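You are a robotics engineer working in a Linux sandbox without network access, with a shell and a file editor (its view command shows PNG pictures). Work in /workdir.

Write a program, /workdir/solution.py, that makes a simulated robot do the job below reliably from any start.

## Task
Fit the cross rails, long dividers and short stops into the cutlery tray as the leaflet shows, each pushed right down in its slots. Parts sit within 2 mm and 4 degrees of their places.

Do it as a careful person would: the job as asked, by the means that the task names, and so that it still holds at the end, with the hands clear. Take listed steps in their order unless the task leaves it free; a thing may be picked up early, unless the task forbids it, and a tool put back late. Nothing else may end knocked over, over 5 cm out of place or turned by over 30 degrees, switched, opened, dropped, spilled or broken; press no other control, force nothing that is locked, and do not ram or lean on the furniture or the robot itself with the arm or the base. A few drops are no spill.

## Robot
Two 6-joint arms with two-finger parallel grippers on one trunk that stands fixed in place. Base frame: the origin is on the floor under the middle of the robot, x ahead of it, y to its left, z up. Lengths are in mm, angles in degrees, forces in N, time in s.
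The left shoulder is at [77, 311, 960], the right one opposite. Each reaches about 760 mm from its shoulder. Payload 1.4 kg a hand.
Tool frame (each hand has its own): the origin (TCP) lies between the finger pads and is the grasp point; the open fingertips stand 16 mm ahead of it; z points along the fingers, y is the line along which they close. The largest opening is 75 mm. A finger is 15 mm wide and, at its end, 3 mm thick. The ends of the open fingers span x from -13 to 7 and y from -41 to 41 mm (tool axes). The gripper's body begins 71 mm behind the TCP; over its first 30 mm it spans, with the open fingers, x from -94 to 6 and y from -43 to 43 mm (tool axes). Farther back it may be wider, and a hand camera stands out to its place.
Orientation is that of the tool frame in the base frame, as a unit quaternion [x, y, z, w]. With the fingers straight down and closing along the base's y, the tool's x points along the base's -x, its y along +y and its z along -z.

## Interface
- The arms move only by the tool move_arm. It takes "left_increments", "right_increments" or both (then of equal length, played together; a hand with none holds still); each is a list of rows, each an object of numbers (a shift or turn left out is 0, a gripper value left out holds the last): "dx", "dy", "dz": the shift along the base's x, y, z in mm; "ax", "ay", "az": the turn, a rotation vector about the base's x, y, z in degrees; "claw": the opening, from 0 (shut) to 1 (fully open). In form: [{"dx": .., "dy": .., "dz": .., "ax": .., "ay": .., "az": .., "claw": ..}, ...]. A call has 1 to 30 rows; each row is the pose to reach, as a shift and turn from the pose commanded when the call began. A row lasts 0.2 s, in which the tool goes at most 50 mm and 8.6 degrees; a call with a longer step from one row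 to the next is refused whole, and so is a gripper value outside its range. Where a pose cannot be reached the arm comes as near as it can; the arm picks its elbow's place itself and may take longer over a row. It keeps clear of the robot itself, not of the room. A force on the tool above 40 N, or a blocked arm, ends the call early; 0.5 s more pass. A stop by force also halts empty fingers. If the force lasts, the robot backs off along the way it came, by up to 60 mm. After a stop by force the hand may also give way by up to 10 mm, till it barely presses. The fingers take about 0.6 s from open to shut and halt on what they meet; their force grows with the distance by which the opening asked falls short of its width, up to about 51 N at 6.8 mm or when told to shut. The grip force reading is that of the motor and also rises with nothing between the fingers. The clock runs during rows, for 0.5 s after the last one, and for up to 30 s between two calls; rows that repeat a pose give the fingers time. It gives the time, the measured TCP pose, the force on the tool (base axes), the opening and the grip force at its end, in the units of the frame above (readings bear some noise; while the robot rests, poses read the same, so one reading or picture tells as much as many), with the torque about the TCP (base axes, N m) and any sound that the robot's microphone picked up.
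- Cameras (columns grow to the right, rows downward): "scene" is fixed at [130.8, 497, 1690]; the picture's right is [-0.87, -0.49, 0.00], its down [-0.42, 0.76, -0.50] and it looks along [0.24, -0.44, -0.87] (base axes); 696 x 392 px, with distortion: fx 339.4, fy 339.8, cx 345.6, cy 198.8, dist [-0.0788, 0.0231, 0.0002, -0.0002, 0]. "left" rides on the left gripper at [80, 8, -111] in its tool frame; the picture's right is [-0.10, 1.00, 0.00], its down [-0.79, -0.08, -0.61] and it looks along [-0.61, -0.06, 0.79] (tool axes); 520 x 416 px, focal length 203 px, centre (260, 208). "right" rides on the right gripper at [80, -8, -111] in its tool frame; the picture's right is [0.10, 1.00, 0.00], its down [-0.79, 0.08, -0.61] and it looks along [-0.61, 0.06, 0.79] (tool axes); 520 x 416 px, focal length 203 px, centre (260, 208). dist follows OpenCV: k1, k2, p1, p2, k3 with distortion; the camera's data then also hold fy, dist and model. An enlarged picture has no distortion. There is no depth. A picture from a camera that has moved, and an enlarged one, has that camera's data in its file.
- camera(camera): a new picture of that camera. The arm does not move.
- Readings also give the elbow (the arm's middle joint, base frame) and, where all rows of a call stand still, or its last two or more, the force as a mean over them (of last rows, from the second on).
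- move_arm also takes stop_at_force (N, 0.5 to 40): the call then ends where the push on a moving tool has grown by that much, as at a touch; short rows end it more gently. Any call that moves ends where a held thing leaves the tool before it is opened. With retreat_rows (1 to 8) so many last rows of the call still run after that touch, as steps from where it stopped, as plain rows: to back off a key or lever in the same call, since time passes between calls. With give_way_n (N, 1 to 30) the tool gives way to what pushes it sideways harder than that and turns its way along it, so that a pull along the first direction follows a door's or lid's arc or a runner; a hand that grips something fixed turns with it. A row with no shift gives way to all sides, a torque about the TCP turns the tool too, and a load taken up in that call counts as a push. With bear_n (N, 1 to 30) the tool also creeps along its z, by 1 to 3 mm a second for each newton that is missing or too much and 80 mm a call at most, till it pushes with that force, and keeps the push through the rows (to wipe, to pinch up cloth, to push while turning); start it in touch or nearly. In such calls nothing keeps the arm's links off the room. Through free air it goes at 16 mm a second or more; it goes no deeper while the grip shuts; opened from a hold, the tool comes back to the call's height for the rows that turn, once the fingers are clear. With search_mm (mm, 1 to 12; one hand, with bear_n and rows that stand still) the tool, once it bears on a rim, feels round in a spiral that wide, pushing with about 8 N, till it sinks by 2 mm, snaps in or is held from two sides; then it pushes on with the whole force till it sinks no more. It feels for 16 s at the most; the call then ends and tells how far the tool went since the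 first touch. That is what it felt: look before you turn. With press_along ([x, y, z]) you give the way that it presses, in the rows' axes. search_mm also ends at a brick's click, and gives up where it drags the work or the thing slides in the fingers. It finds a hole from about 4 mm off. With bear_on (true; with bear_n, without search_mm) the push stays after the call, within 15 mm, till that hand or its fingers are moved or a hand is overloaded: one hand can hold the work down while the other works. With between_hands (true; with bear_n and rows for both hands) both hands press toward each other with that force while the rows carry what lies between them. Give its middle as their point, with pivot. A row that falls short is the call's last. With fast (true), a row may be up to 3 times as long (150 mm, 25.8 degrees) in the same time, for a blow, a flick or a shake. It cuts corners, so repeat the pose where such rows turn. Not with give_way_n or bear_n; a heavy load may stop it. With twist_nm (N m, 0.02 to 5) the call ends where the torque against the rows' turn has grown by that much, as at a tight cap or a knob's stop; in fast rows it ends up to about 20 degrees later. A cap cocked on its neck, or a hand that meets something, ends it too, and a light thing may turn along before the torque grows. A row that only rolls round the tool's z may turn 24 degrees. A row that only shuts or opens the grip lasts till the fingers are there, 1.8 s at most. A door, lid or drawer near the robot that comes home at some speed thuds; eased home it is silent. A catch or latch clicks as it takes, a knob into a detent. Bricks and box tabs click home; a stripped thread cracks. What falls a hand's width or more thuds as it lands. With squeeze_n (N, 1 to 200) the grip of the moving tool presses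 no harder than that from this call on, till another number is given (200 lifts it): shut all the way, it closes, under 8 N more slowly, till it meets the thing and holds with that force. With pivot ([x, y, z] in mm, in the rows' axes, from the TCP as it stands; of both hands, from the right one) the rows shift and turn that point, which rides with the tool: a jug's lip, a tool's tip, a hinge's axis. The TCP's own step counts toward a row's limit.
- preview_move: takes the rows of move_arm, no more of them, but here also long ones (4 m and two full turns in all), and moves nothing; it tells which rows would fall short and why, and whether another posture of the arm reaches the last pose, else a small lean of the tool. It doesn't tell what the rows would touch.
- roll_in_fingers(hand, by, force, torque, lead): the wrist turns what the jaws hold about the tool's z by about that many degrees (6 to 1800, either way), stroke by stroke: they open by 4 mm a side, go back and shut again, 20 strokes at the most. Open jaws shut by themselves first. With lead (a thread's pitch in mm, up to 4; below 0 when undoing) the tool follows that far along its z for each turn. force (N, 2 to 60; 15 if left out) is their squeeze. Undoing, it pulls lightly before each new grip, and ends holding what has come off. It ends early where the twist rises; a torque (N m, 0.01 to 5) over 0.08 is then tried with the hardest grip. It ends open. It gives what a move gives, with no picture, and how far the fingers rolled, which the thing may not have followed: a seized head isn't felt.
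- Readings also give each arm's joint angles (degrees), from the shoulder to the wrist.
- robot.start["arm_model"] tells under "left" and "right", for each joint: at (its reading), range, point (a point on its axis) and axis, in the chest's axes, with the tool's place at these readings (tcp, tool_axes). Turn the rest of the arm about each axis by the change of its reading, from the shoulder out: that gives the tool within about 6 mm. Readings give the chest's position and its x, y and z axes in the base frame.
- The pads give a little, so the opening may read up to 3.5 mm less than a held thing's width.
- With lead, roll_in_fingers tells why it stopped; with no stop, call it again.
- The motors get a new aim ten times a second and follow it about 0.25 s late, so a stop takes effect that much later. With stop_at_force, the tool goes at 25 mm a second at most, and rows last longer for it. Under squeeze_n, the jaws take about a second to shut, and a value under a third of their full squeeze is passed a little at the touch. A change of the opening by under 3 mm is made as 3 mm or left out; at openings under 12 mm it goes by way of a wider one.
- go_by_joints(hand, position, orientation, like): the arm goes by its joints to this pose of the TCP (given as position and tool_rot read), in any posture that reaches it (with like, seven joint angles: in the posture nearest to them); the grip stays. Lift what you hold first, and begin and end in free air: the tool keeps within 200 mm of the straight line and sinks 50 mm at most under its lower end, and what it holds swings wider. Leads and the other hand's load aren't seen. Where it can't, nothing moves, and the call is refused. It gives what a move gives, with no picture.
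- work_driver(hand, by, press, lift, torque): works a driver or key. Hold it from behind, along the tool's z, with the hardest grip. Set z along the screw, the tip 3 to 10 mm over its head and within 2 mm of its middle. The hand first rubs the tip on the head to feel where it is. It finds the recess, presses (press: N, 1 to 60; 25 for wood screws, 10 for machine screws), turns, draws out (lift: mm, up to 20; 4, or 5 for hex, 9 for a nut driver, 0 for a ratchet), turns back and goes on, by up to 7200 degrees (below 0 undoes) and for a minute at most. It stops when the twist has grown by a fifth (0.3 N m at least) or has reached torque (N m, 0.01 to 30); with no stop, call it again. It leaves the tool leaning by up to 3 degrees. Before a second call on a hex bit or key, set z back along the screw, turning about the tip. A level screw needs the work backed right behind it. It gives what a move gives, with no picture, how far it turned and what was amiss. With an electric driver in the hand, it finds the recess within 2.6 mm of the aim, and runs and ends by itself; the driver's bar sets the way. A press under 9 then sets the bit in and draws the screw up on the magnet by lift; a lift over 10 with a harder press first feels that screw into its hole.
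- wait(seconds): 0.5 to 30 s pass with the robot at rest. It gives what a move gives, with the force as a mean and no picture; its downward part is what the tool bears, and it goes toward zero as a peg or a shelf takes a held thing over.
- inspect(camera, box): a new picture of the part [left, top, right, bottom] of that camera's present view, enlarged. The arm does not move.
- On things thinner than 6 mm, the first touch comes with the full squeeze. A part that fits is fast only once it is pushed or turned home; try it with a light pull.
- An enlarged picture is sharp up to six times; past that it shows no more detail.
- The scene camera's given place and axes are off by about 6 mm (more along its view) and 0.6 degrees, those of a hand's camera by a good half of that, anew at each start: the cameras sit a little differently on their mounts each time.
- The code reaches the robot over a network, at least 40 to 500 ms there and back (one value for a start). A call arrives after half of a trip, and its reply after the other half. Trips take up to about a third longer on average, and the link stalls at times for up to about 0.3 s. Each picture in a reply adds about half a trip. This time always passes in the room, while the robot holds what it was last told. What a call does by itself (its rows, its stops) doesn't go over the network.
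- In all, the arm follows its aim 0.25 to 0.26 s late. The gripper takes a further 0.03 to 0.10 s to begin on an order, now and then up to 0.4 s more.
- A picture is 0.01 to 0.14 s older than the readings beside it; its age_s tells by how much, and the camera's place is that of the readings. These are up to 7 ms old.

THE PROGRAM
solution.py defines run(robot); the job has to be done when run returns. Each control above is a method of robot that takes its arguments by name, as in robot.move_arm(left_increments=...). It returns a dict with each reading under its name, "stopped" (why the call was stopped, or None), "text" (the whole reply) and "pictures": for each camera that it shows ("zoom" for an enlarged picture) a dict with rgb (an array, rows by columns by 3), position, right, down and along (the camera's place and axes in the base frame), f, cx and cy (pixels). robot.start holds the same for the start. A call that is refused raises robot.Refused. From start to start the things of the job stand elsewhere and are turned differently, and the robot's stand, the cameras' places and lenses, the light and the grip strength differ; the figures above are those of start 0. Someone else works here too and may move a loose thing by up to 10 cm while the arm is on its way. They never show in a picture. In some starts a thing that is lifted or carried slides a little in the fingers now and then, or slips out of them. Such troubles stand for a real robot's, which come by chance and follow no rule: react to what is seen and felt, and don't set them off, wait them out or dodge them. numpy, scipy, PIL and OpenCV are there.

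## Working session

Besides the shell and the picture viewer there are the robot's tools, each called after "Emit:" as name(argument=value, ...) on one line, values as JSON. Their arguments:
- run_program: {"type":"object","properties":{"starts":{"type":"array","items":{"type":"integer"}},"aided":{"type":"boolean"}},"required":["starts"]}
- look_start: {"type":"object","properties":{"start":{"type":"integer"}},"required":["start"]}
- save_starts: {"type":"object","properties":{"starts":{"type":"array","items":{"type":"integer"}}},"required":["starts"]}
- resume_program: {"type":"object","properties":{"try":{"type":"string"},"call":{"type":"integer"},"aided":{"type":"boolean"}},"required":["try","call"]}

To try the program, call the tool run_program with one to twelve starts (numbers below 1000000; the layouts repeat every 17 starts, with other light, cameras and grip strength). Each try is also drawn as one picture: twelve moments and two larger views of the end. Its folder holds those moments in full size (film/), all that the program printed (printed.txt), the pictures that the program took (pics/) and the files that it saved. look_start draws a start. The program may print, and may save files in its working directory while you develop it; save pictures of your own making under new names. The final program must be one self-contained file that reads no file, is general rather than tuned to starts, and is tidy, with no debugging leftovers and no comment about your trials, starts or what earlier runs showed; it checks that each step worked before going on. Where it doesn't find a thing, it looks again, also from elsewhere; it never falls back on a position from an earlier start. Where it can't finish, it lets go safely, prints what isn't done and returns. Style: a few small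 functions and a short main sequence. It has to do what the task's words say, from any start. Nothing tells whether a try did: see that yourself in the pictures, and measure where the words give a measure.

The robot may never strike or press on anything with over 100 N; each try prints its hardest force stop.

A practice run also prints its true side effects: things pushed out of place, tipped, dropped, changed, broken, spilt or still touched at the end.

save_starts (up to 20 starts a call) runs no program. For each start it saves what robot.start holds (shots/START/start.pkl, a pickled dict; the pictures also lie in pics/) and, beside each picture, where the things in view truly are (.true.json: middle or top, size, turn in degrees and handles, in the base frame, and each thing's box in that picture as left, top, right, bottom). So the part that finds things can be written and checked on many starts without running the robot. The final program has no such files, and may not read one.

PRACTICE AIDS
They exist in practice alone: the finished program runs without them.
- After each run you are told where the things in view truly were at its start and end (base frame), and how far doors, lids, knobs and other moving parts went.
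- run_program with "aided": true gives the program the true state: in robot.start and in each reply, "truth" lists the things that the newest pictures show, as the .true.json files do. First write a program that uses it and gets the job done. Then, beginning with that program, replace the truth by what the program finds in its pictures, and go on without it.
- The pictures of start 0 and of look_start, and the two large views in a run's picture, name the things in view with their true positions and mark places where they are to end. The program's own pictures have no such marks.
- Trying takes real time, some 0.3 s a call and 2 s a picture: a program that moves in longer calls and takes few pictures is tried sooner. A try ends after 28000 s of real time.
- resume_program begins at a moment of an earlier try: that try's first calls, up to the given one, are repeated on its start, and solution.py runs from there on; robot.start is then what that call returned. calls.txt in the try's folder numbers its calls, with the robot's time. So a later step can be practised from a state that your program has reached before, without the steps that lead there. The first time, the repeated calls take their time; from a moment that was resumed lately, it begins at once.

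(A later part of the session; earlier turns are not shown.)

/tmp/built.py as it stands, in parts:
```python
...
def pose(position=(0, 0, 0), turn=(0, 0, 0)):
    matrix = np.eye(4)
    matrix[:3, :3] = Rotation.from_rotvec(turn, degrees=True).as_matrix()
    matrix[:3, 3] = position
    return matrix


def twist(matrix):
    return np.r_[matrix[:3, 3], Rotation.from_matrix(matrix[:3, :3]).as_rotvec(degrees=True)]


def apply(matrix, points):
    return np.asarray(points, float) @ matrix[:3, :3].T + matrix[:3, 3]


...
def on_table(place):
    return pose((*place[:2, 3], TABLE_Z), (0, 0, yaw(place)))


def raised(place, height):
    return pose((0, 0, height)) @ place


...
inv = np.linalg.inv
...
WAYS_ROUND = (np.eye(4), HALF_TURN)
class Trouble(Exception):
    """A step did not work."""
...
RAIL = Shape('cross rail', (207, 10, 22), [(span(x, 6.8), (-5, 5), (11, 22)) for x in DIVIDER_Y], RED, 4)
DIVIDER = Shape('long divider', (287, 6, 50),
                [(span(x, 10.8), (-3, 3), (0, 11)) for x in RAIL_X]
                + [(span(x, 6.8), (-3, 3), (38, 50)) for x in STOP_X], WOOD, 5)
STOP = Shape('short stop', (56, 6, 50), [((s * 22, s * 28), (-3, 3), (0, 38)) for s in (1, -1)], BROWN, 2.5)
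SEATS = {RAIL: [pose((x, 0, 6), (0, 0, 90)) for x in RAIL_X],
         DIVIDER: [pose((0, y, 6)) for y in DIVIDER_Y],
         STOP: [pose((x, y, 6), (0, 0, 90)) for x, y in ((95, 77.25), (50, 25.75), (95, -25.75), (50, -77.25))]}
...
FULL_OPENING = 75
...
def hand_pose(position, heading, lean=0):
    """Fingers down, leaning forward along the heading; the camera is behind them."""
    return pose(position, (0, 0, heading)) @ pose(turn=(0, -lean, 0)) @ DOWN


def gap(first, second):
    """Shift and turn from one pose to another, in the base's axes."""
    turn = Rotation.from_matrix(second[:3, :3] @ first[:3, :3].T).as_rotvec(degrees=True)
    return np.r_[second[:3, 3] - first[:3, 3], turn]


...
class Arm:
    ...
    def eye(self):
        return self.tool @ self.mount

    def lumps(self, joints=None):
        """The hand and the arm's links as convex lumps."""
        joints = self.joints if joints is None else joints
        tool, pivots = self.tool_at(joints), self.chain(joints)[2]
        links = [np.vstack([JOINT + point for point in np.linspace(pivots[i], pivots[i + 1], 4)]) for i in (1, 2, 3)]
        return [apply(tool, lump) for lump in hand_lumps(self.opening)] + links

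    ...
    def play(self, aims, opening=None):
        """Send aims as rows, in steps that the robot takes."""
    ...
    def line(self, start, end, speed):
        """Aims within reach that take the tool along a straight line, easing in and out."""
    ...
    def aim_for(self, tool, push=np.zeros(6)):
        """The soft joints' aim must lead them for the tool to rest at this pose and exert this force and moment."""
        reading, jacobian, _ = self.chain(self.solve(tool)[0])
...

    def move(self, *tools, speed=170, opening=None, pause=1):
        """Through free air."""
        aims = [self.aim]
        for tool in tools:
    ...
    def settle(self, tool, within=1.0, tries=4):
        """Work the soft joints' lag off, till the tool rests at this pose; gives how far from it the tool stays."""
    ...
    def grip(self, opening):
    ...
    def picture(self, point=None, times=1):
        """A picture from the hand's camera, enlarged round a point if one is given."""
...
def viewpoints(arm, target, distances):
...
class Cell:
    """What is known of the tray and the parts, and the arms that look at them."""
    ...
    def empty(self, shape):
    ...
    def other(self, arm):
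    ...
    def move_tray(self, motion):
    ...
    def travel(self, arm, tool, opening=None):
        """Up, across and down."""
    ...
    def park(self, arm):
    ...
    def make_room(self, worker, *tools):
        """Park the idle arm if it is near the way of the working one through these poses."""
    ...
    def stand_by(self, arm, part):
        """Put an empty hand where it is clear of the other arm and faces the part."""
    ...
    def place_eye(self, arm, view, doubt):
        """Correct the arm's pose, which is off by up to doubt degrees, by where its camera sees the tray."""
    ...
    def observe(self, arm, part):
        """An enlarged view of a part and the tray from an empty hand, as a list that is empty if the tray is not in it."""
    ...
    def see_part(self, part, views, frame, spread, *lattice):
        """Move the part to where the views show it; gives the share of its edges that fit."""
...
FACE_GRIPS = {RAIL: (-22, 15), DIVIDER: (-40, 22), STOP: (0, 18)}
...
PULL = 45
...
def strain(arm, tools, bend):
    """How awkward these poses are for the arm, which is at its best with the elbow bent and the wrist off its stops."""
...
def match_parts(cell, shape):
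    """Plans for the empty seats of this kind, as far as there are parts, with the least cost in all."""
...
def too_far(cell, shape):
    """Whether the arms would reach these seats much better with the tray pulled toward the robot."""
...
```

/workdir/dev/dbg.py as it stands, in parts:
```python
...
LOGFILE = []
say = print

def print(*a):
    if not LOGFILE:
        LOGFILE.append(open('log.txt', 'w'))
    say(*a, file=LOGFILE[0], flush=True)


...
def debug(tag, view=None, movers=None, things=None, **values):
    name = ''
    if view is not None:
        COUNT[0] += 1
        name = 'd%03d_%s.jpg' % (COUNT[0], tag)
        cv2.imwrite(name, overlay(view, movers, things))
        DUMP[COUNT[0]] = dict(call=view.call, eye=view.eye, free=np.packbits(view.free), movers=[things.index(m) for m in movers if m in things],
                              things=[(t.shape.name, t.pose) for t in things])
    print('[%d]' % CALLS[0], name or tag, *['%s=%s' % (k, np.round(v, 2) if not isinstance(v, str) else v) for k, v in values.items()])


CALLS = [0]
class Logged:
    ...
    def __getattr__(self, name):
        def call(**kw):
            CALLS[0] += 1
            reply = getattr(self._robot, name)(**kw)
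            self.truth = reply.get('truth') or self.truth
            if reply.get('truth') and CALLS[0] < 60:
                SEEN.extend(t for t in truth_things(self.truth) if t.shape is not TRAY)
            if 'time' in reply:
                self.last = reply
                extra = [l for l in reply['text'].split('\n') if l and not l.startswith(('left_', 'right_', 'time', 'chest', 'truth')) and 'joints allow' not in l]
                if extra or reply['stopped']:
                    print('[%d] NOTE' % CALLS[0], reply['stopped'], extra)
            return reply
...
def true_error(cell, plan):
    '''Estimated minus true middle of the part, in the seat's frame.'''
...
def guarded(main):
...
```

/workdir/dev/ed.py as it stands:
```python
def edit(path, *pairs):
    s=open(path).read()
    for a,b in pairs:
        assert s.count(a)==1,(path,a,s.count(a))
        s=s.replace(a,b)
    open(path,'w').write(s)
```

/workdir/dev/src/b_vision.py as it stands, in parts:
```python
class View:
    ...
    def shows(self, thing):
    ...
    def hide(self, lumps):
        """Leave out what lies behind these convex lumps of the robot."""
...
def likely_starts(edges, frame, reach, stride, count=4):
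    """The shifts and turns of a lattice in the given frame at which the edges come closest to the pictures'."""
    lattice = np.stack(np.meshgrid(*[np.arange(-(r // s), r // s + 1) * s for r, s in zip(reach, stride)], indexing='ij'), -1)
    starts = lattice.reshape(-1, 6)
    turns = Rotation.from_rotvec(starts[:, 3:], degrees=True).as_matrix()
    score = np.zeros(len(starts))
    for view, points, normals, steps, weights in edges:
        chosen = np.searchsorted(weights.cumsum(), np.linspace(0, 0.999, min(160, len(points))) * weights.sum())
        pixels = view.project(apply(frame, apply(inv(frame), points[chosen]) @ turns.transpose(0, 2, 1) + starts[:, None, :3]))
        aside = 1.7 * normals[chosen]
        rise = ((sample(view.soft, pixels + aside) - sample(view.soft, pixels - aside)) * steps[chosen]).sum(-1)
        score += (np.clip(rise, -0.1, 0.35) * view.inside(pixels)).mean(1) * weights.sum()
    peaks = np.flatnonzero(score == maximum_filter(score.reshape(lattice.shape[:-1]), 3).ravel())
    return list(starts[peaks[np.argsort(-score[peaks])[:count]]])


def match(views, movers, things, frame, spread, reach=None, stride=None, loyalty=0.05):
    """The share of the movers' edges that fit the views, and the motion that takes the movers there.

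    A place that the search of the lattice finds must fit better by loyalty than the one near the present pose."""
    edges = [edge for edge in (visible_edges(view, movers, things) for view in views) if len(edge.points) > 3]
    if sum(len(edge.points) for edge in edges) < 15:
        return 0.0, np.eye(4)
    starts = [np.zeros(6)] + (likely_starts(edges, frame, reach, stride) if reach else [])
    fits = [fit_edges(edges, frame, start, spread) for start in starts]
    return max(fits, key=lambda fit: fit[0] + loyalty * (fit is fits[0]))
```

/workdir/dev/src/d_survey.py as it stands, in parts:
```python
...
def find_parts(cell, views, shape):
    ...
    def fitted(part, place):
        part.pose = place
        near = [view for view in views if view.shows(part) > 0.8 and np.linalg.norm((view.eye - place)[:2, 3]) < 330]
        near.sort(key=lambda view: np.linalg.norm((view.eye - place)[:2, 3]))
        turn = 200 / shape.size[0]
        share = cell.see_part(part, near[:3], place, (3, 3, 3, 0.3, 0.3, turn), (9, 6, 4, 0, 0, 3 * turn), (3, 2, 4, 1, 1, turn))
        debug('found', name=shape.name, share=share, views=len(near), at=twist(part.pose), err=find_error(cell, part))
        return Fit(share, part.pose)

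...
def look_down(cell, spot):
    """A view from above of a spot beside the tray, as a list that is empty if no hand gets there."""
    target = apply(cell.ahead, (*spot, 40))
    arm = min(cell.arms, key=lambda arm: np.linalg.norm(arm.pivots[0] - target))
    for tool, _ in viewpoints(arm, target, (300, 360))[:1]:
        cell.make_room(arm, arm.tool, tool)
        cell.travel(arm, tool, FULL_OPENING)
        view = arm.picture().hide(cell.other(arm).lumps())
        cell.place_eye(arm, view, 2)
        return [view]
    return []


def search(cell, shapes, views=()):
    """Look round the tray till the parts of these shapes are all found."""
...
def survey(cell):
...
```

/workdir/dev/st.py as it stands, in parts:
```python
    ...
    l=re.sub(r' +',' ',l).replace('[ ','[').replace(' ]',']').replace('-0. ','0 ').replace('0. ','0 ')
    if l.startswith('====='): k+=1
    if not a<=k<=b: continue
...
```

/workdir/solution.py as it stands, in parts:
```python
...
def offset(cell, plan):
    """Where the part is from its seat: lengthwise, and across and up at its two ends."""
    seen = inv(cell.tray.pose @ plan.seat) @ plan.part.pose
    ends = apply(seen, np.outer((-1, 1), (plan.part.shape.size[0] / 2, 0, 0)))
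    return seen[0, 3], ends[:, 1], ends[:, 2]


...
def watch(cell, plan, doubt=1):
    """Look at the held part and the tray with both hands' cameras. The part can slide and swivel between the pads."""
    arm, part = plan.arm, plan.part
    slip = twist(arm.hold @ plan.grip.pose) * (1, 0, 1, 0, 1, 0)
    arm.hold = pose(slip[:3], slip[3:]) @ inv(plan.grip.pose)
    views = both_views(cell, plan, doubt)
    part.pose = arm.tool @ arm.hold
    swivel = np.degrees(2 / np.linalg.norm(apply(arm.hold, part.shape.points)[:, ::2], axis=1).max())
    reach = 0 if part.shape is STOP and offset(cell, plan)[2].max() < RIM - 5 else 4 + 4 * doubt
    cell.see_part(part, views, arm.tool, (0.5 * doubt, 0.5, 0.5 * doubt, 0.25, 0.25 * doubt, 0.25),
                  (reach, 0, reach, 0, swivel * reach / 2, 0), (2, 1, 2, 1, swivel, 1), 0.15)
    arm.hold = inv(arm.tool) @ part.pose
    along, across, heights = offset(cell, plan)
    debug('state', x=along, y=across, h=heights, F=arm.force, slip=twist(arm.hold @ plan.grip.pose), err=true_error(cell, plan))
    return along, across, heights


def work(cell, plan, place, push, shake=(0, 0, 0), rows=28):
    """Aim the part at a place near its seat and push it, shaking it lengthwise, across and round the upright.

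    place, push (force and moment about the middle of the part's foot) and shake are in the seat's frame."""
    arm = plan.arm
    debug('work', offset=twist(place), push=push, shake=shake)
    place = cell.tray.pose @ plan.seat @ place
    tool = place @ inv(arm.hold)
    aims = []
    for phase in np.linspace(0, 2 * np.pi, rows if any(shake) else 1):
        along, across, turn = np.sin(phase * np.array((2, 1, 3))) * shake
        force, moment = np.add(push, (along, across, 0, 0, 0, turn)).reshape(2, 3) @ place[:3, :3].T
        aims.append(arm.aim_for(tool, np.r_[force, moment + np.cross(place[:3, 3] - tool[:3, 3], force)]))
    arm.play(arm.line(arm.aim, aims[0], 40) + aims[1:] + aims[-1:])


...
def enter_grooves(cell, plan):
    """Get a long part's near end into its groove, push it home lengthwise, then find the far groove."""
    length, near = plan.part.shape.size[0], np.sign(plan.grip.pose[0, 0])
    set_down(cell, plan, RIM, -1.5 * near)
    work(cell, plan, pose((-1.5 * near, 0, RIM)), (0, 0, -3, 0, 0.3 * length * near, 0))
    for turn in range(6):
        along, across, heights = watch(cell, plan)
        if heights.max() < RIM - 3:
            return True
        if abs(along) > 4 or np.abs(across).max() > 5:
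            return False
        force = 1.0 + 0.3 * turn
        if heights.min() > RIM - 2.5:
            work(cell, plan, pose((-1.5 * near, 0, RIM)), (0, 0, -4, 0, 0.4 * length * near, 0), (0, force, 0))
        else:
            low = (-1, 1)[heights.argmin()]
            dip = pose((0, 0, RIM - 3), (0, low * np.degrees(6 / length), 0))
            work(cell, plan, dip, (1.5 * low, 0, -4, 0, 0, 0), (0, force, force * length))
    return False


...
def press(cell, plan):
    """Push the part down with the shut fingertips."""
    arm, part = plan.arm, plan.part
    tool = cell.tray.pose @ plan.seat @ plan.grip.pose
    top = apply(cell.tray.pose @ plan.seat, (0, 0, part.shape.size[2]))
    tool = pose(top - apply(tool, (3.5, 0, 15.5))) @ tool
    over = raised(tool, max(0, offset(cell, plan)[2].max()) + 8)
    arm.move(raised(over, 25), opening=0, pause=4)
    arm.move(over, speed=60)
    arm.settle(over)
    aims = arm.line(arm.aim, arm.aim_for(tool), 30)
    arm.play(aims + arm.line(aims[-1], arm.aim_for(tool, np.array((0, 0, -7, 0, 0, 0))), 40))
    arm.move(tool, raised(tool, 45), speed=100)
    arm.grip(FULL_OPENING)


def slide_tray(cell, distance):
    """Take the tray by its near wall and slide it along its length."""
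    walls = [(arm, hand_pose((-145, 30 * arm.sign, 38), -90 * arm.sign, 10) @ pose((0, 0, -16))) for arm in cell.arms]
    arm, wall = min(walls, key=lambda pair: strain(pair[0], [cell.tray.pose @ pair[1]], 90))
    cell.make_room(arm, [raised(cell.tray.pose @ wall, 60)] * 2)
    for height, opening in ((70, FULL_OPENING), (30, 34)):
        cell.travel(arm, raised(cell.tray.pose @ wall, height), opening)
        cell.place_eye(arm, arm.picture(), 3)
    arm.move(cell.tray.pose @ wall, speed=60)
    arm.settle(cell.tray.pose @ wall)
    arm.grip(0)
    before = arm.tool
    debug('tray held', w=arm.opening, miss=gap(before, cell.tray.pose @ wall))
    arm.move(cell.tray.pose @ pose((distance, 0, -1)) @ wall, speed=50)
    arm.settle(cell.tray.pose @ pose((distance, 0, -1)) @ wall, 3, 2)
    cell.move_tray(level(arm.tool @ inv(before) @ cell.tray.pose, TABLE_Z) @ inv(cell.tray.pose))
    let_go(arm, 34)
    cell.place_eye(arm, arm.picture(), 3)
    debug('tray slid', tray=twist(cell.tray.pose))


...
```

View /tmp/a.png

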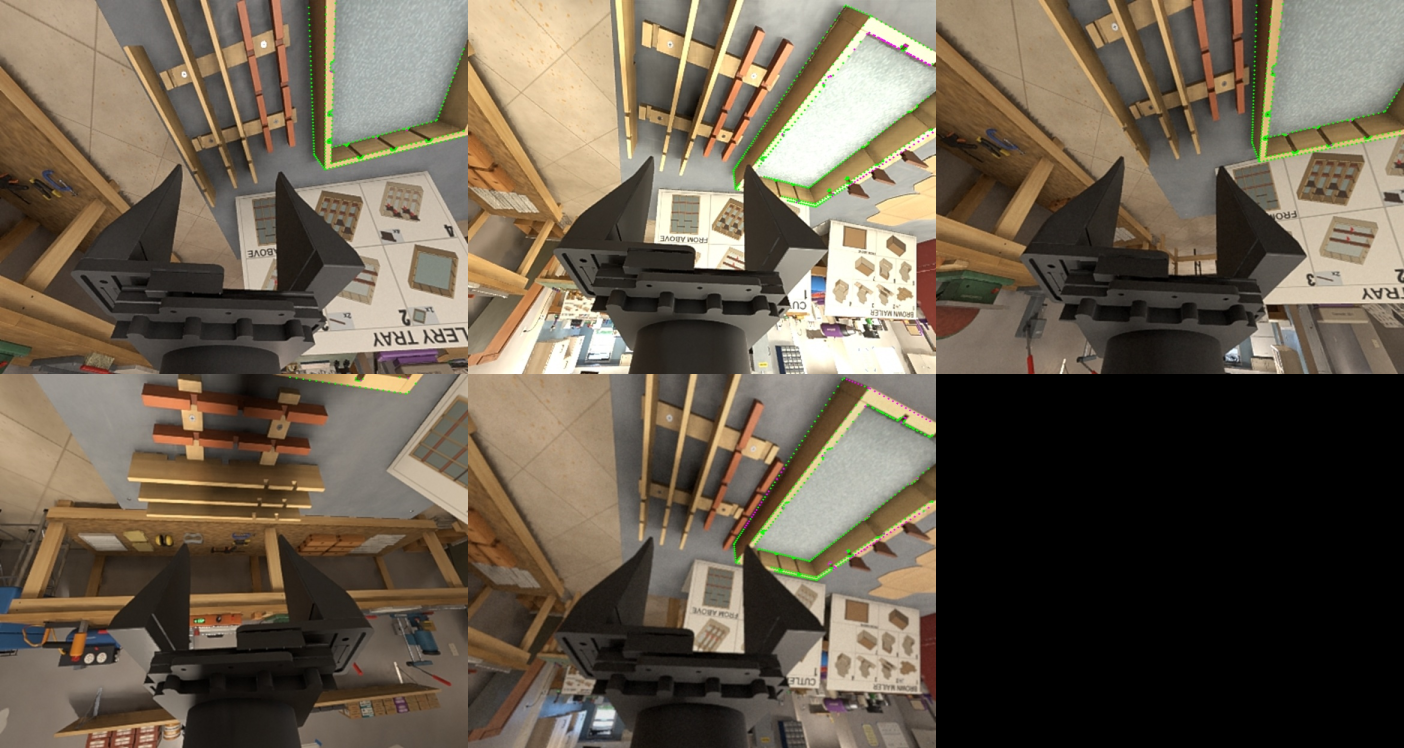

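```bash
cd /workdir/dev; python3 - <<'EOF'
from ed import edit
edit('src/d_survey.py',
("view.shows(part) > 0.8","view.shows(part) > 0.6"),("near[:3]","near[:2]"),
("""    arm = min(cell.arms, key=lambda arm: np.linalg.norm(arm.pivots[0] - target))
    for tool, _ in viewpoints(arm, target, (300, 360))[:1]:
        cell.make_room(arm, arm.tool, tool)
        cell.travel(arm, tool, FULL_OPENING)
        view = arm.picture().hide(cell.other(arm).lumps())
        cell.place_eye(arm, view, 2)
        return [view]
    return []
""","""    options = [(arm, tool) for arm in cell.arms for tool, _ in viewpoints(arm, target, (360,))]
    if not options:
        return []
    arm, tool = min(options, key=lambda option: np.linalg.norm((option[1] @ option[0].mount)[:2, 3] - target[:2])
                    + np.linalg.norm(option[0].pivots[0] - option[1][:3, 3]) / 4)
    cell.make_room(arm, arm.tool, tool)
    cell.travel(arm, tool, FULL_OPENING)
    view = arm.picture().hide(cell.other(arm).lumps())
    cell.place_eye(arm, view, 2)
    return [view]
"""))
EOF
cat > src/f_skills.py <<'EOF'
RIM, EAR_LEDGE, PLAIN_LANE = 50, 12, 15


def pick(cell, plan):
    """Take the part and lift it clear."""
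    arm, part, views = plan.arm, plan.part, []
    cell.make_room(arm, raised(part.pose @ plan.take, 60), raised(cell.tray.pose @ plan.seat @ plan.grip.pose, 70))
    if part.shape is STOP:
        cell.stand_by(arm, part)
        views = cell.observe(arm, part)
    cell.travel(arm, raised(part.pose @ plan.take, 70), FULL_OPENING)
    views.append(arm.picture())
    cell.place_eye(arm, views[-1], 2)
    if cell.see_part(part, views, part.pose, (3, 3, 2, 0.3, 0.3, 1), (12, 9, 3, 0, 0, 2), (2, 1.5, 3, 1, 1, 1)) < 0.5:
        raise Trouble(f'a {part.shape.name} is not where it stood')
    depth = plan.grip.short or FACE_GRIPS[part.shape][1]
    arm.move(raised(part.pose @ plan.take, depth + 14), speed=100, opening=plan.opening, pause=2)
    if cell.see_part(part, [arm.picture()], part.pose, (0.5, 2, 0.7, 0.3, 0.3, 1), (0, 3, 0, 0, 0, 0), (1, 1.5, 1, 1, 1, 1)) < 0.4:
        raise Trouble(f'a {part.shape.name} is not under the hand')
    arm.move(part.pose @ plan.take, speed=60)
    if arm.settle(part.pose @ plan.take) > 5:
        raise Trouble(f'the hand does not get to a {part.shape.name}')
    arm.grip(0)
    debug('shut', miss=twist(inv(arm.tool) @ part.pose @ plan.take), w=arm.opening)
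    if abs(arm.opening - plan.grip.width) > 3.5:
        raise Trouble(f'the fingers missed a {part.shape.name}')
    arm.held, arm.hold = part, inv(arm.tool) @ part.pose @ plan.take @ inv(plan.grip.pose)
    arm.move(raised(arm.tool, 20), speed=50)


def offset(cell, plan):
    """Where the part is from its seat: lengthwise, and across and up at its two ends."""
    seen = inv(cell.tray.pose @ plan.seat) @ plan.part.pose
    ends = apply(seen, np.outer((-1, 1), (plan.part.shape.size[0] / 2, 0, 0)))
    return seen[0, 3], ends[:, 1], ends[:, 2]


def both_views(cell, plan, doubt):
    far, own = cell.observe(cell.other(plan.arm), plan.part), plan.arm.picture()
    if not cell.place_eye(plan.arm, own, doubt) and not far:
        raise Trouble('neither camera sees the tray')
    return [own] + far


def watch(cell, plan, doubt=1):
    """Look at the held part and the tray with both hands' cameras. The part can slide and swivel between the pads."""
    arm, part = plan.arm, plan.part
    if arm.opening < plan.grip.width / 2:
        arm.held = None
        raise Trouble(f'a {part.shape.name} slipped out of the fingers')
    slip = twist(arm.hold @ plan.grip.pose) * (1, 0, 1, 0, 1, 0)
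    arm.hold = pose(slip[:3], slip[3:]) @ inv(plan.grip.pose)
    views = both_views(cell, plan, doubt)
    part.pose = arm.tool @ arm.hold
    spread = (0.5 * doubt, 0.5, 0.5 * doubt, 0.25, 0.25 * doubt, 0.25)
    swivel = np.degrees(1 / np.linalg.norm(apply(arm.hold, part.shape.points)[:, ::2], axis=1).max())
    in_lane = part.shape is STOP and offset(cell, plan)[2].max() < RIM - 5
    for reach, stride in [(0, 2)] if in_lane else [(4 + 4 * doubt, 2), (39, 3)]:
        lattice = np.outer((reach, stride), (1, 0, 1, 0, swivel, 0)) + [[0], [1e-6]]
        if cell.see_part(part, views, arm.tool, spread, *lattice, 0.15) > 0.55:
            break
    arm.hold = inv(arm.tool) @ part.pose
    along, across, heights = offset(cell, plan)
    debug('state', x=along, y=across, h=heights, F=arm.force, slip=twist(arm.hold @ plan.grip.pose), err=true_error(cell, plan))
    return along, across, heights


def work(cell, plan, place, push, shake=(0, 0, 0), rows=28):
    """Aim the part at a place near its seat and push it, shaking it lengthwise, across and round the upright.

    place, push (force and moment about the middle of the part's foot) and shake are in the seat's frame."""
    arm = plan.arm
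    debug('work', offset=twist(place), push=push, shake=shake)
    place = cell.tray.pose @ plan.seat @ place
    tool = place @ inv(arm.hold)
    aims = []
    for phase in np.linspace(0, 2 * np.pi, rows if any(shake) else 1):
        along, across, turn = np.sin(phase * np.array((2, 1, 3))) * shake
        force, moment = np.add(push, (along, across, 0, 0, 0, turn)).reshape(2, 3) @ place[:3, :3].T
        aims.append(arm.aim_for(tool, np.r_[force, moment + np.cross(place[:3, 3] - tool[:3, 3], force)]))
    arm.play(arm.line(arm.aim, aims[0], 40) + aims[1:] + aims[-1:])


def set_down(cell, plan, ledge):
    """Line the part up just over this place in the seat's frame, where it meets a ledge, and lower it there."""
    arm = plan.arm
    for _ in range(3):
        tool = cell.tray.pose @ plan.seat @ raised(pose(ledge), 5) @ inv(arm.hold)
        arm.move(tool, speed=60)
        arm.settle(tool)
        along, across, heights = watch(cell, plan, 2)
        if abs(along - ledge[0]) < 1 and np.abs(across - ledge[1]).max() < 1 + ledge[1] / 5 and np.ptp(heights) < 2.5:
            break
    arm.play(arm.line(arm.aim, raised(arm.aim, max(-8, ledge[2] - 0.5 - heights.mean())), 30))


def enter_grooves(cell, plan):
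    """Get a long part's near end into its groove, push it home lengthwise, then find the far groove."""
    length, near = plan.part.shape.size[0], np.sign(plan.grip.pose[0, 0])
    ledge = (-1.5 * near, 0, RIM)
    set_down(cell, plan, ledge)
    work(cell, plan, pose(ledge), (0, 0, -3, 0, 0.3 * length * near, 0))
    for turn in range(6):
        along, across, heights = watch(cell, plan)
        if heights.max() < RIM - 3:
            return True
        if abs(along) > 4 or np.abs(across).max() > 5:
            return False
        force = 1.0 + 0.3 * turn
        if heights.min() > RIM - 2.5:
            work(cell, plan, pose(ledge), (0, 0, -4, 0, 0.4 * length * near, 0), (0, force, 0))
        else:
            low = (-1, 1)[heights.argmin()]
            dip = pose((0, 0, RIM - 3), (0, low * np.degrees(6 / length), 0))
            work(cell, plan, dip, (1.5 * low, 0, -4, 0, 0, 0), (0, force, force * length))
    return False


def pass_ledge(cell, plan, ledge, shake):
    set_down(cell, plan, ledge)
    work(cell, plan, pose(ledge), (0, 0, -2.5, 0, 0, 0))
    for turn in range(5):
        along, across, heights = watch(cell, plan)
        if heights.mean() < ledge[2] - 2.5:
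            return True
        if abs(along) > 4 or heights.mean() > ledge[2] + 5:
            return False
        work(cell, plan, pose(ledge), (0, 0, -3, 0, 0, 0), np.array(shake) * (1 + turn / 4))
    return False


def enter_lane(cell, plan):
    """Get a stop's body between the lane's walls where they are plain, and then its ears into their notches."""
    return (pass_ledge(cell, plan, (0, PLAIN_LANE, RIM), (1.2, 0, 0))
            and sink(cell, plan, (0, PLAIN_LANE, EAR_LEDGE + 8))
            and pass_ledge(cell, plan, (0, 0, EAR_LEDGE), (0, 1.5, 120)))


def sink(cell, plan, goal=(0, 0, 0)):
    """Lower the part between its guides to this place in the seat's frame, shaking it where it catches."""
    left, stuck = offset(cell, plan)[2].mean() - goal[2], 0
    while left > 2.5 + goal[2] / 4 and stuck < 5:
        if stuck:
            force = 1.0 + 0.4 * stuck
            work(cell, plan, raised(pose(goal), left), (0, 0, -4, 0, 0, 0), (force, force, 100 * force))
        else:
            work(cell, plan, raised(pose(goal), max(0, left - 26)), (0, 0, -1 if goal[2] else -3, 0, 0, 0))
        before, left = left, watch(cell, plan)[2].mean() - goal[2]
        stuck = stuck + 1 if before - left < (4 if stuck else min(before, 26) - 7) else 0
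    return stuck < 5


def insert(cell, plan):
    """Bring the held part as far down into its seat as the grip allows."""
    arm, is_stop = plan.arm, plan.part.shape is STOP
    cell.travel(arm, cell.tray.pose @ plan.seat @ pose((0, PLAIN_LANE * is_stop, RIM + 22)) @ inv(arm.hold))
    cell.stand_by(cell.other(arm), plan.part)
    for _ in range(3):
        watch(cell, plan, 4)
        if (enter_lane if is_stop else enter_grooves)(cell, plan) and (plan.grip.short or sink(cell, plan)):
            if not plan.grip.short:
                work(cell, plan, np.eye(4), (0, 0, -8, 0, 0, 0))
            return
        arm.move(arm.tool, raised(arm.tool, RIM + 15 - offset(cell, plan)[2].min()), speed=60)
    raise Trouble(f'a {plan.part.shape.name} does not go into its slots')


def let_go(arm, opening):
    arm.held = None
    arm.play(arm.line(arm.aim, arm.aim_for(arm.tool), 60))
    arm.grip(min(opening, FULL_OPENING))
    arm.move(raised(arm.tool, 55), speed=100, pause=2)


def put_back(cell, plan, origin):
    """Stand the held part where it was taken from."""
    arm = plan.arm
    way = max(WAYS_ROUND, key=lambda way: np.trace(inv(plan.take) @ way @ plan.grip.pose))
    back = plan._replace(seat=inv(cell.tray.pose) @ origin @ way)
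    cell.travel(arm, raised(origin @ way, 25) @ inv(arm.hold))
    cell.place_eye(arm, arm.picture(), 2)
    for height in (14, 2):
        arm.move(raised(origin @ way, height) @ inv(arm.hold), speed=40)
        arm.settle(raised(origin @ way, height) @ inv(arm.hold))
    work(cell, back, np.eye(4), (0, 0, -3, 0, 0, 0), (0, 1, 0))
    let_go(arm, plan.opening)


def height_left(cell, plan):
    """How far the cameras see the freed part above its seat; infinite if it is not in or over its slots."""
    part, tilt = plan.part, np.degrees(3 / plan.part.shape.size[0])
    views = both_views(cell, plan, 3)
    part.pose = cell.tray.pose @ plan.seat
    share = cell.see_part(part, views, part.pose, (0.3, 0.3, 1, 0.3, tilt / 3, 0.2), (0, 0, 24, 0, 4 * tilt, 0), (1, 1, 1.5, 1, tilt, 1))
    along, across, heights = offset(cell, plan)
    debug('state', x=along, y=across, h=heights, home=share, err=true_error(cell, plan))
    return heights.max() if share > 0.5 else np.inf


def press(cell, plan, height):
    """Push the part down with the shut fingertips."""
    arm, part = plan.arm, plan.part
    tool = cell.tray.pose @ plan.seat @ plan.grip.pose
    top = apply(cell.tray.pose @ plan.seat, (0, 0, part.shape.size[2]))
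    tool = pose(top - apply(tool, (3.5, 0, 15.5))) @ tool
    over = raised(tool, np.clip(height, 0, 14) + 8)
    arm.move(raised(over, 25), opening=0, pause=4)
    arm.move(over, speed=60)
    arm.settle(over)
    aims = arm.line(arm.aim, arm.aim_for(tool), 30)
    arm.play(aims + arm.line(aims[-1], arm.aim_for(tool, np.array((0, 0, -7, 0, 0, 0))), 40))
    arm.move(tool, raised(tool, 45), speed=100)
    arm.grip(FULL_OPENING)


def press_home(cell, plan):
    """See that the freed part is right down, and press it while it is not."""
    height = height_left(cell, plan)
    for turn in range(3):
        if height > 1.5 or plan.grip.short and not turn:
            press(cell, plan, height)
            height = height_left(cell, plan)
    if height > 1.5:
        raise Trouble(f'a {plan.part.shape.name} is not seen right down in its slots')
    plan.part.pose = cell.tray.pose @ plan.seat


def slide_tray(cell, distance):
    """Take the tray by its near wall and slide it away from the robot."""
    walls = [(arm, hand_pose((-145, 30 * arm.sign, 38), -90 * arm.sign, 10) @ pose((0, 0, -16))) for arm in cell.arms]
    arm, wall = min(walls, key=lambda pair: strain(pair[0], [cell.ahead @ pair[1]], 90))
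    cell.park(cell.other(arm))
    cell.stand_by(arm, cell.tray)
    cell.observe(arm, cell.tray)
    for height, opening in ((70, FULL_OPENING), (30, 34)):
        cell.travel(arm, raised(cell.ahead @ wall, height), opening)
        cell.place_eye(arm, arm.picture(), 3)
    arm.move(cell.ahead @ wall, speed=60)
    if arm.settle(cell.ahead @ wall) < 5:
        arm.grip(0)
        before, goal = arm.tool, cell.ahead @ pose((distance, 0, -1)) @ wall
        debug('tray held', w=arm.opening, miss=gap(before, cell.ahead @ wall))
        arm.move(goal, speed=50)
        arm.settle(goal, 3, 2)
        cell.move_tray(on_table(arm.tool @ inv(before) @ cell.tray.pose) @ inv(cell.tray.pose))
    let_go(arm, 34)
    cell.stand_by(arm, cell.tray)
    cell.observe(arm, cell.tray)
    debug('tray slid', tray=twist(cell.tray.pose))
EOF
cat > src/g_main.py <<'EOF'
def fit(cell, plan):
    """One go at taking a part and seating it. Where it fails, the hand ends empty and the part is sought anew."""
    arm, part, origin = plan.arm, plan.part, plan.part.pose
    debug('=====', name=part.shape.name, arm=arm.side, cost=plan.cost, seat=plan.seat[:2, 3], width=plan.grip.width, lean=np.degrees(np.arccos(-plan.grip.pose[2, 2])))
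    try:
        pick(cell, plan)
        insert(cell, plan)
        let_go(arm, plan.grip.width + 16)
        press_home(cell, plan)
        cell.done.append(plan)
    except Trouble as trouble:
        print(f'Trying again: {trouble}.')
        if arm.held:
            put_back(cell, plan, origin)
        else:
            let_go(arm, max(arm.opening, plan.opening))
    cell.loose.remove(part)


def fill_seats(cell, shape):
    for _ in range(len(SEATS[shape]) + 4):
        search(cell, [shape])
        plans = [plan for plan in match_parts(cell, shape) if plan.arm]
        if not plans:
            break
        fit(cell, plans[0])
    if cell.empty(shape):
        raise Trouble(f'no way is left to fit a {shape.name}')


def fill_tray(cell):
    survey(cell)
    fill_seats(cell, RAIL)
    fill_seats(cell, DIVIDER)
    pulled = too_far(cell, STOP)
    if pulled:
        slide_tray(cell, -PULL)
    fill_seats(cell, STOP)
    if pulled:
        slide_tray(cell, PULL)


def run(robot):
    cell = Cell(robot)
    try:
        fill_tray(cell)
    except (Trouble, robot.Refused) as trouble:
        print(f'Stopped: {trouble}.')
    for arm in cell.arms:
        cell.park(arm)
    left = [f'{len(cell.empty(shape))} {shape.name}' for shape in SEATS if cell.empty(shape)]
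    print('Not fitted: ' + ', '.join(left) if left else 'All nine parts are seated.')
EOF
cat > full.py <<'EOF'
run = guarded(run)
EOF
python3 - <<'EOF'
from ed import edit
edit('dbg.py',("""def print(*a):
    if not LOGFILE:
        LOGFILE.append(open('log.txt', 'w'))
    say(*a, file=LOGFILE[0], flush=True)
""","""def log(*a):
    if not LOGFILE:
        LOGFILE.append(open('log.txt', 'w'))
    say(*a, file=LOGFILE[0], flush=True)


def print(*a):
    say(CALLS, *a)
    log(CALLS, 'SAID', *a)
"""),("    print('[%d]' % CALLS[0], name","    log('[%d]' % CALLS[0], name"),("print('[%d] NOTE'","log('[%d] NOTE'"))
edit('st.py',("if l.startswith('====='): k+=1","if '=====' in l: k+=1"))
edit('src/b_vision.py',("if reach else [])","if np.any(reach) else [])"),
("np.arange(-(r // s), r // s + 1) * s for","np.arange(-round(r / s), round(r / s) + 1) * s for"))
EOF
time python3 sim.py 0 dbg.py full.py; python3 st.py /tmp/sim 6 6 | cut -c1-150
```

```text
[62] Trying again: neither camera sees the tray.
[99] Trying again: neither camera sees the tray.
[143] Trying again: neither camera sees the tray.
[187] Trying again: neither camera sees the tray.
[224] Trying again: the fingers missed a cross rail.
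[255] Trying again: the fingers missed a cross rail.
[258] Stopped: no way is left to fit a cross rail.
[261] Not fitted: 2 cross rail, 3 long divider, 4 short stop
[248] ===== name=cross rail arm=right cost=4.93 seat=[-90 0.] width=10.0 lean=20.0
[251] d145_eye.jpg share=0.02 moved=[0 0 0 0 0 0.]
[255] shut miss=[0 0 0 0 0 -0.] w=219.2
[255] SAID Trying again: the fingers missed a cross rail.
[258] SAID Stopped: no way is left to fit a cross rail.
[261] SAID Not fitted: 2 cross rail, 3 long divider, 4 short stop

real	2m50.572s
user	2m39.619s
sys	0m7.528s
```

```bash
cd /workdir/dev; ls -la . src; wc -l src/*.py; cat build.py
```

```text
.:
total 100
drwxr-xr-x 3 agent agent  4096 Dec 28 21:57 .
drwxr-xr-x 7 agent agent  4096 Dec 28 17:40 ..
-rw-r--r-- 1 agent agent  2076 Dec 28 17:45 base.py
-rw-r--r-- 1 agent agent   605 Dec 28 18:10 build.py
-rw-r--r-- 1 agent agent   850 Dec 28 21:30 data.py
-rw-r--r-- 1 agent agent  4956 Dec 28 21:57 dbg.py
-rw-r--r-- 1 agent agent  1125 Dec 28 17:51 draw.py
-rw-r--r-- 1 agent agent   172 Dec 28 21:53 ed.py
-rw-r--r-- 1 agent agent  3386 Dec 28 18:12 exp1.py
-rw-r--r-- 1 agent agent  1403 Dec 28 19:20 exp2.py
-rw-r--r-- 1 agent agent  2841 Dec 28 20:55 exp3.py
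-rw-r--r-- 1 agent agent  1230 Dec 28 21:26 exp5.py
-rw-r--r-- 1 agent agent   186 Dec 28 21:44 exp6.py
-rw-r--r-- 1 agent agent    19 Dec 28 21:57 full.py
-rw-r--r-- 1 agent agent  2897 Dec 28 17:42 kin.py
-rw-r--r-- 1 agent agent   643 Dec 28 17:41 mont.py
-rw-r--r-- 1 agent agent   955 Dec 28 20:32 plans.py
-rw-r--r-- 1 agent agent  2789 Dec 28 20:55 sim.py
drwxr-xr-x 2 agent agent  4096 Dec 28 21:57 src
-rw-r--r-- 1 agent agent   862 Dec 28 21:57 st.py
-rw-r--r-- 1 agent agent  1183 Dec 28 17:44 util.py
-rw-r--r-- 1 agent agent 11996 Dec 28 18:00 vis.py

src:
total 88
drwxr-xr-x 2 agent agent  4096 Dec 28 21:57 .
drwxr-xr-x 3 agent agent  4096 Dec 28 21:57 ..
-rw-r--r-- 1 agent agent  5679 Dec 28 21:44 a_geometry.py
-rw-r--r-- 1 agent agent  9651 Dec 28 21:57 b_vision.py
-rw-r--r-- 1 agent agent  4449 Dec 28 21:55 b_wsearch.py
-rw-r--r-- 1 agent agent 11717 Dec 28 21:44 c_arm.py
-rw-r--r-- 1 agent agent  8043 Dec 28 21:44 d_cell.py
-rw-r--r-- 1 agent agent  4235 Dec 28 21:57 d_survey.py
-rw-r--r-- 1 agent agent  4129 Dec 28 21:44 e_plan.py
-rw-r--r-- 1 agent agent 11948 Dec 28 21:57 f_skills.py
-rw-r--r-- 1 agent agent  1735 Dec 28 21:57 g_main.py
  146 src/a_geometry.py
  168 src/b_vision.py
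   89 src/b_wsearch.py
  228 src/c_arm.py
  165 src/d_cell.py
   92 src/d_survey.py
   85 src/e_plan.py
  249 src/f_skills.py
   52 src/g_main.py
 1274 total
import sys,glob,os
d=os.path.dirname(os.path.abspath(__file__))
def source(extra=()):
    parts=[open(f).read().strip() for f in sorted(glob.glob(d+'/src/*.py'))]+[open(d+'/'+e).read().strip() for e in extra]
    return '\n\n\n'.join(parts)+'\n'
def module(extra=()):
    import types
    open('/tmp/built.py','w').write(source(extra))
    m=types.ModuleType('built'); exec(compile(source(extra),'/tmp/built.py','exec'),m.__dict__); return m
if __name__=='__main__':
    s=source(sys.argv[1:]); compile(s,'solution.py','exec')
    open(d+'/../solution.py','w').write(s); print(len(s.split('\n')),'lines')
```

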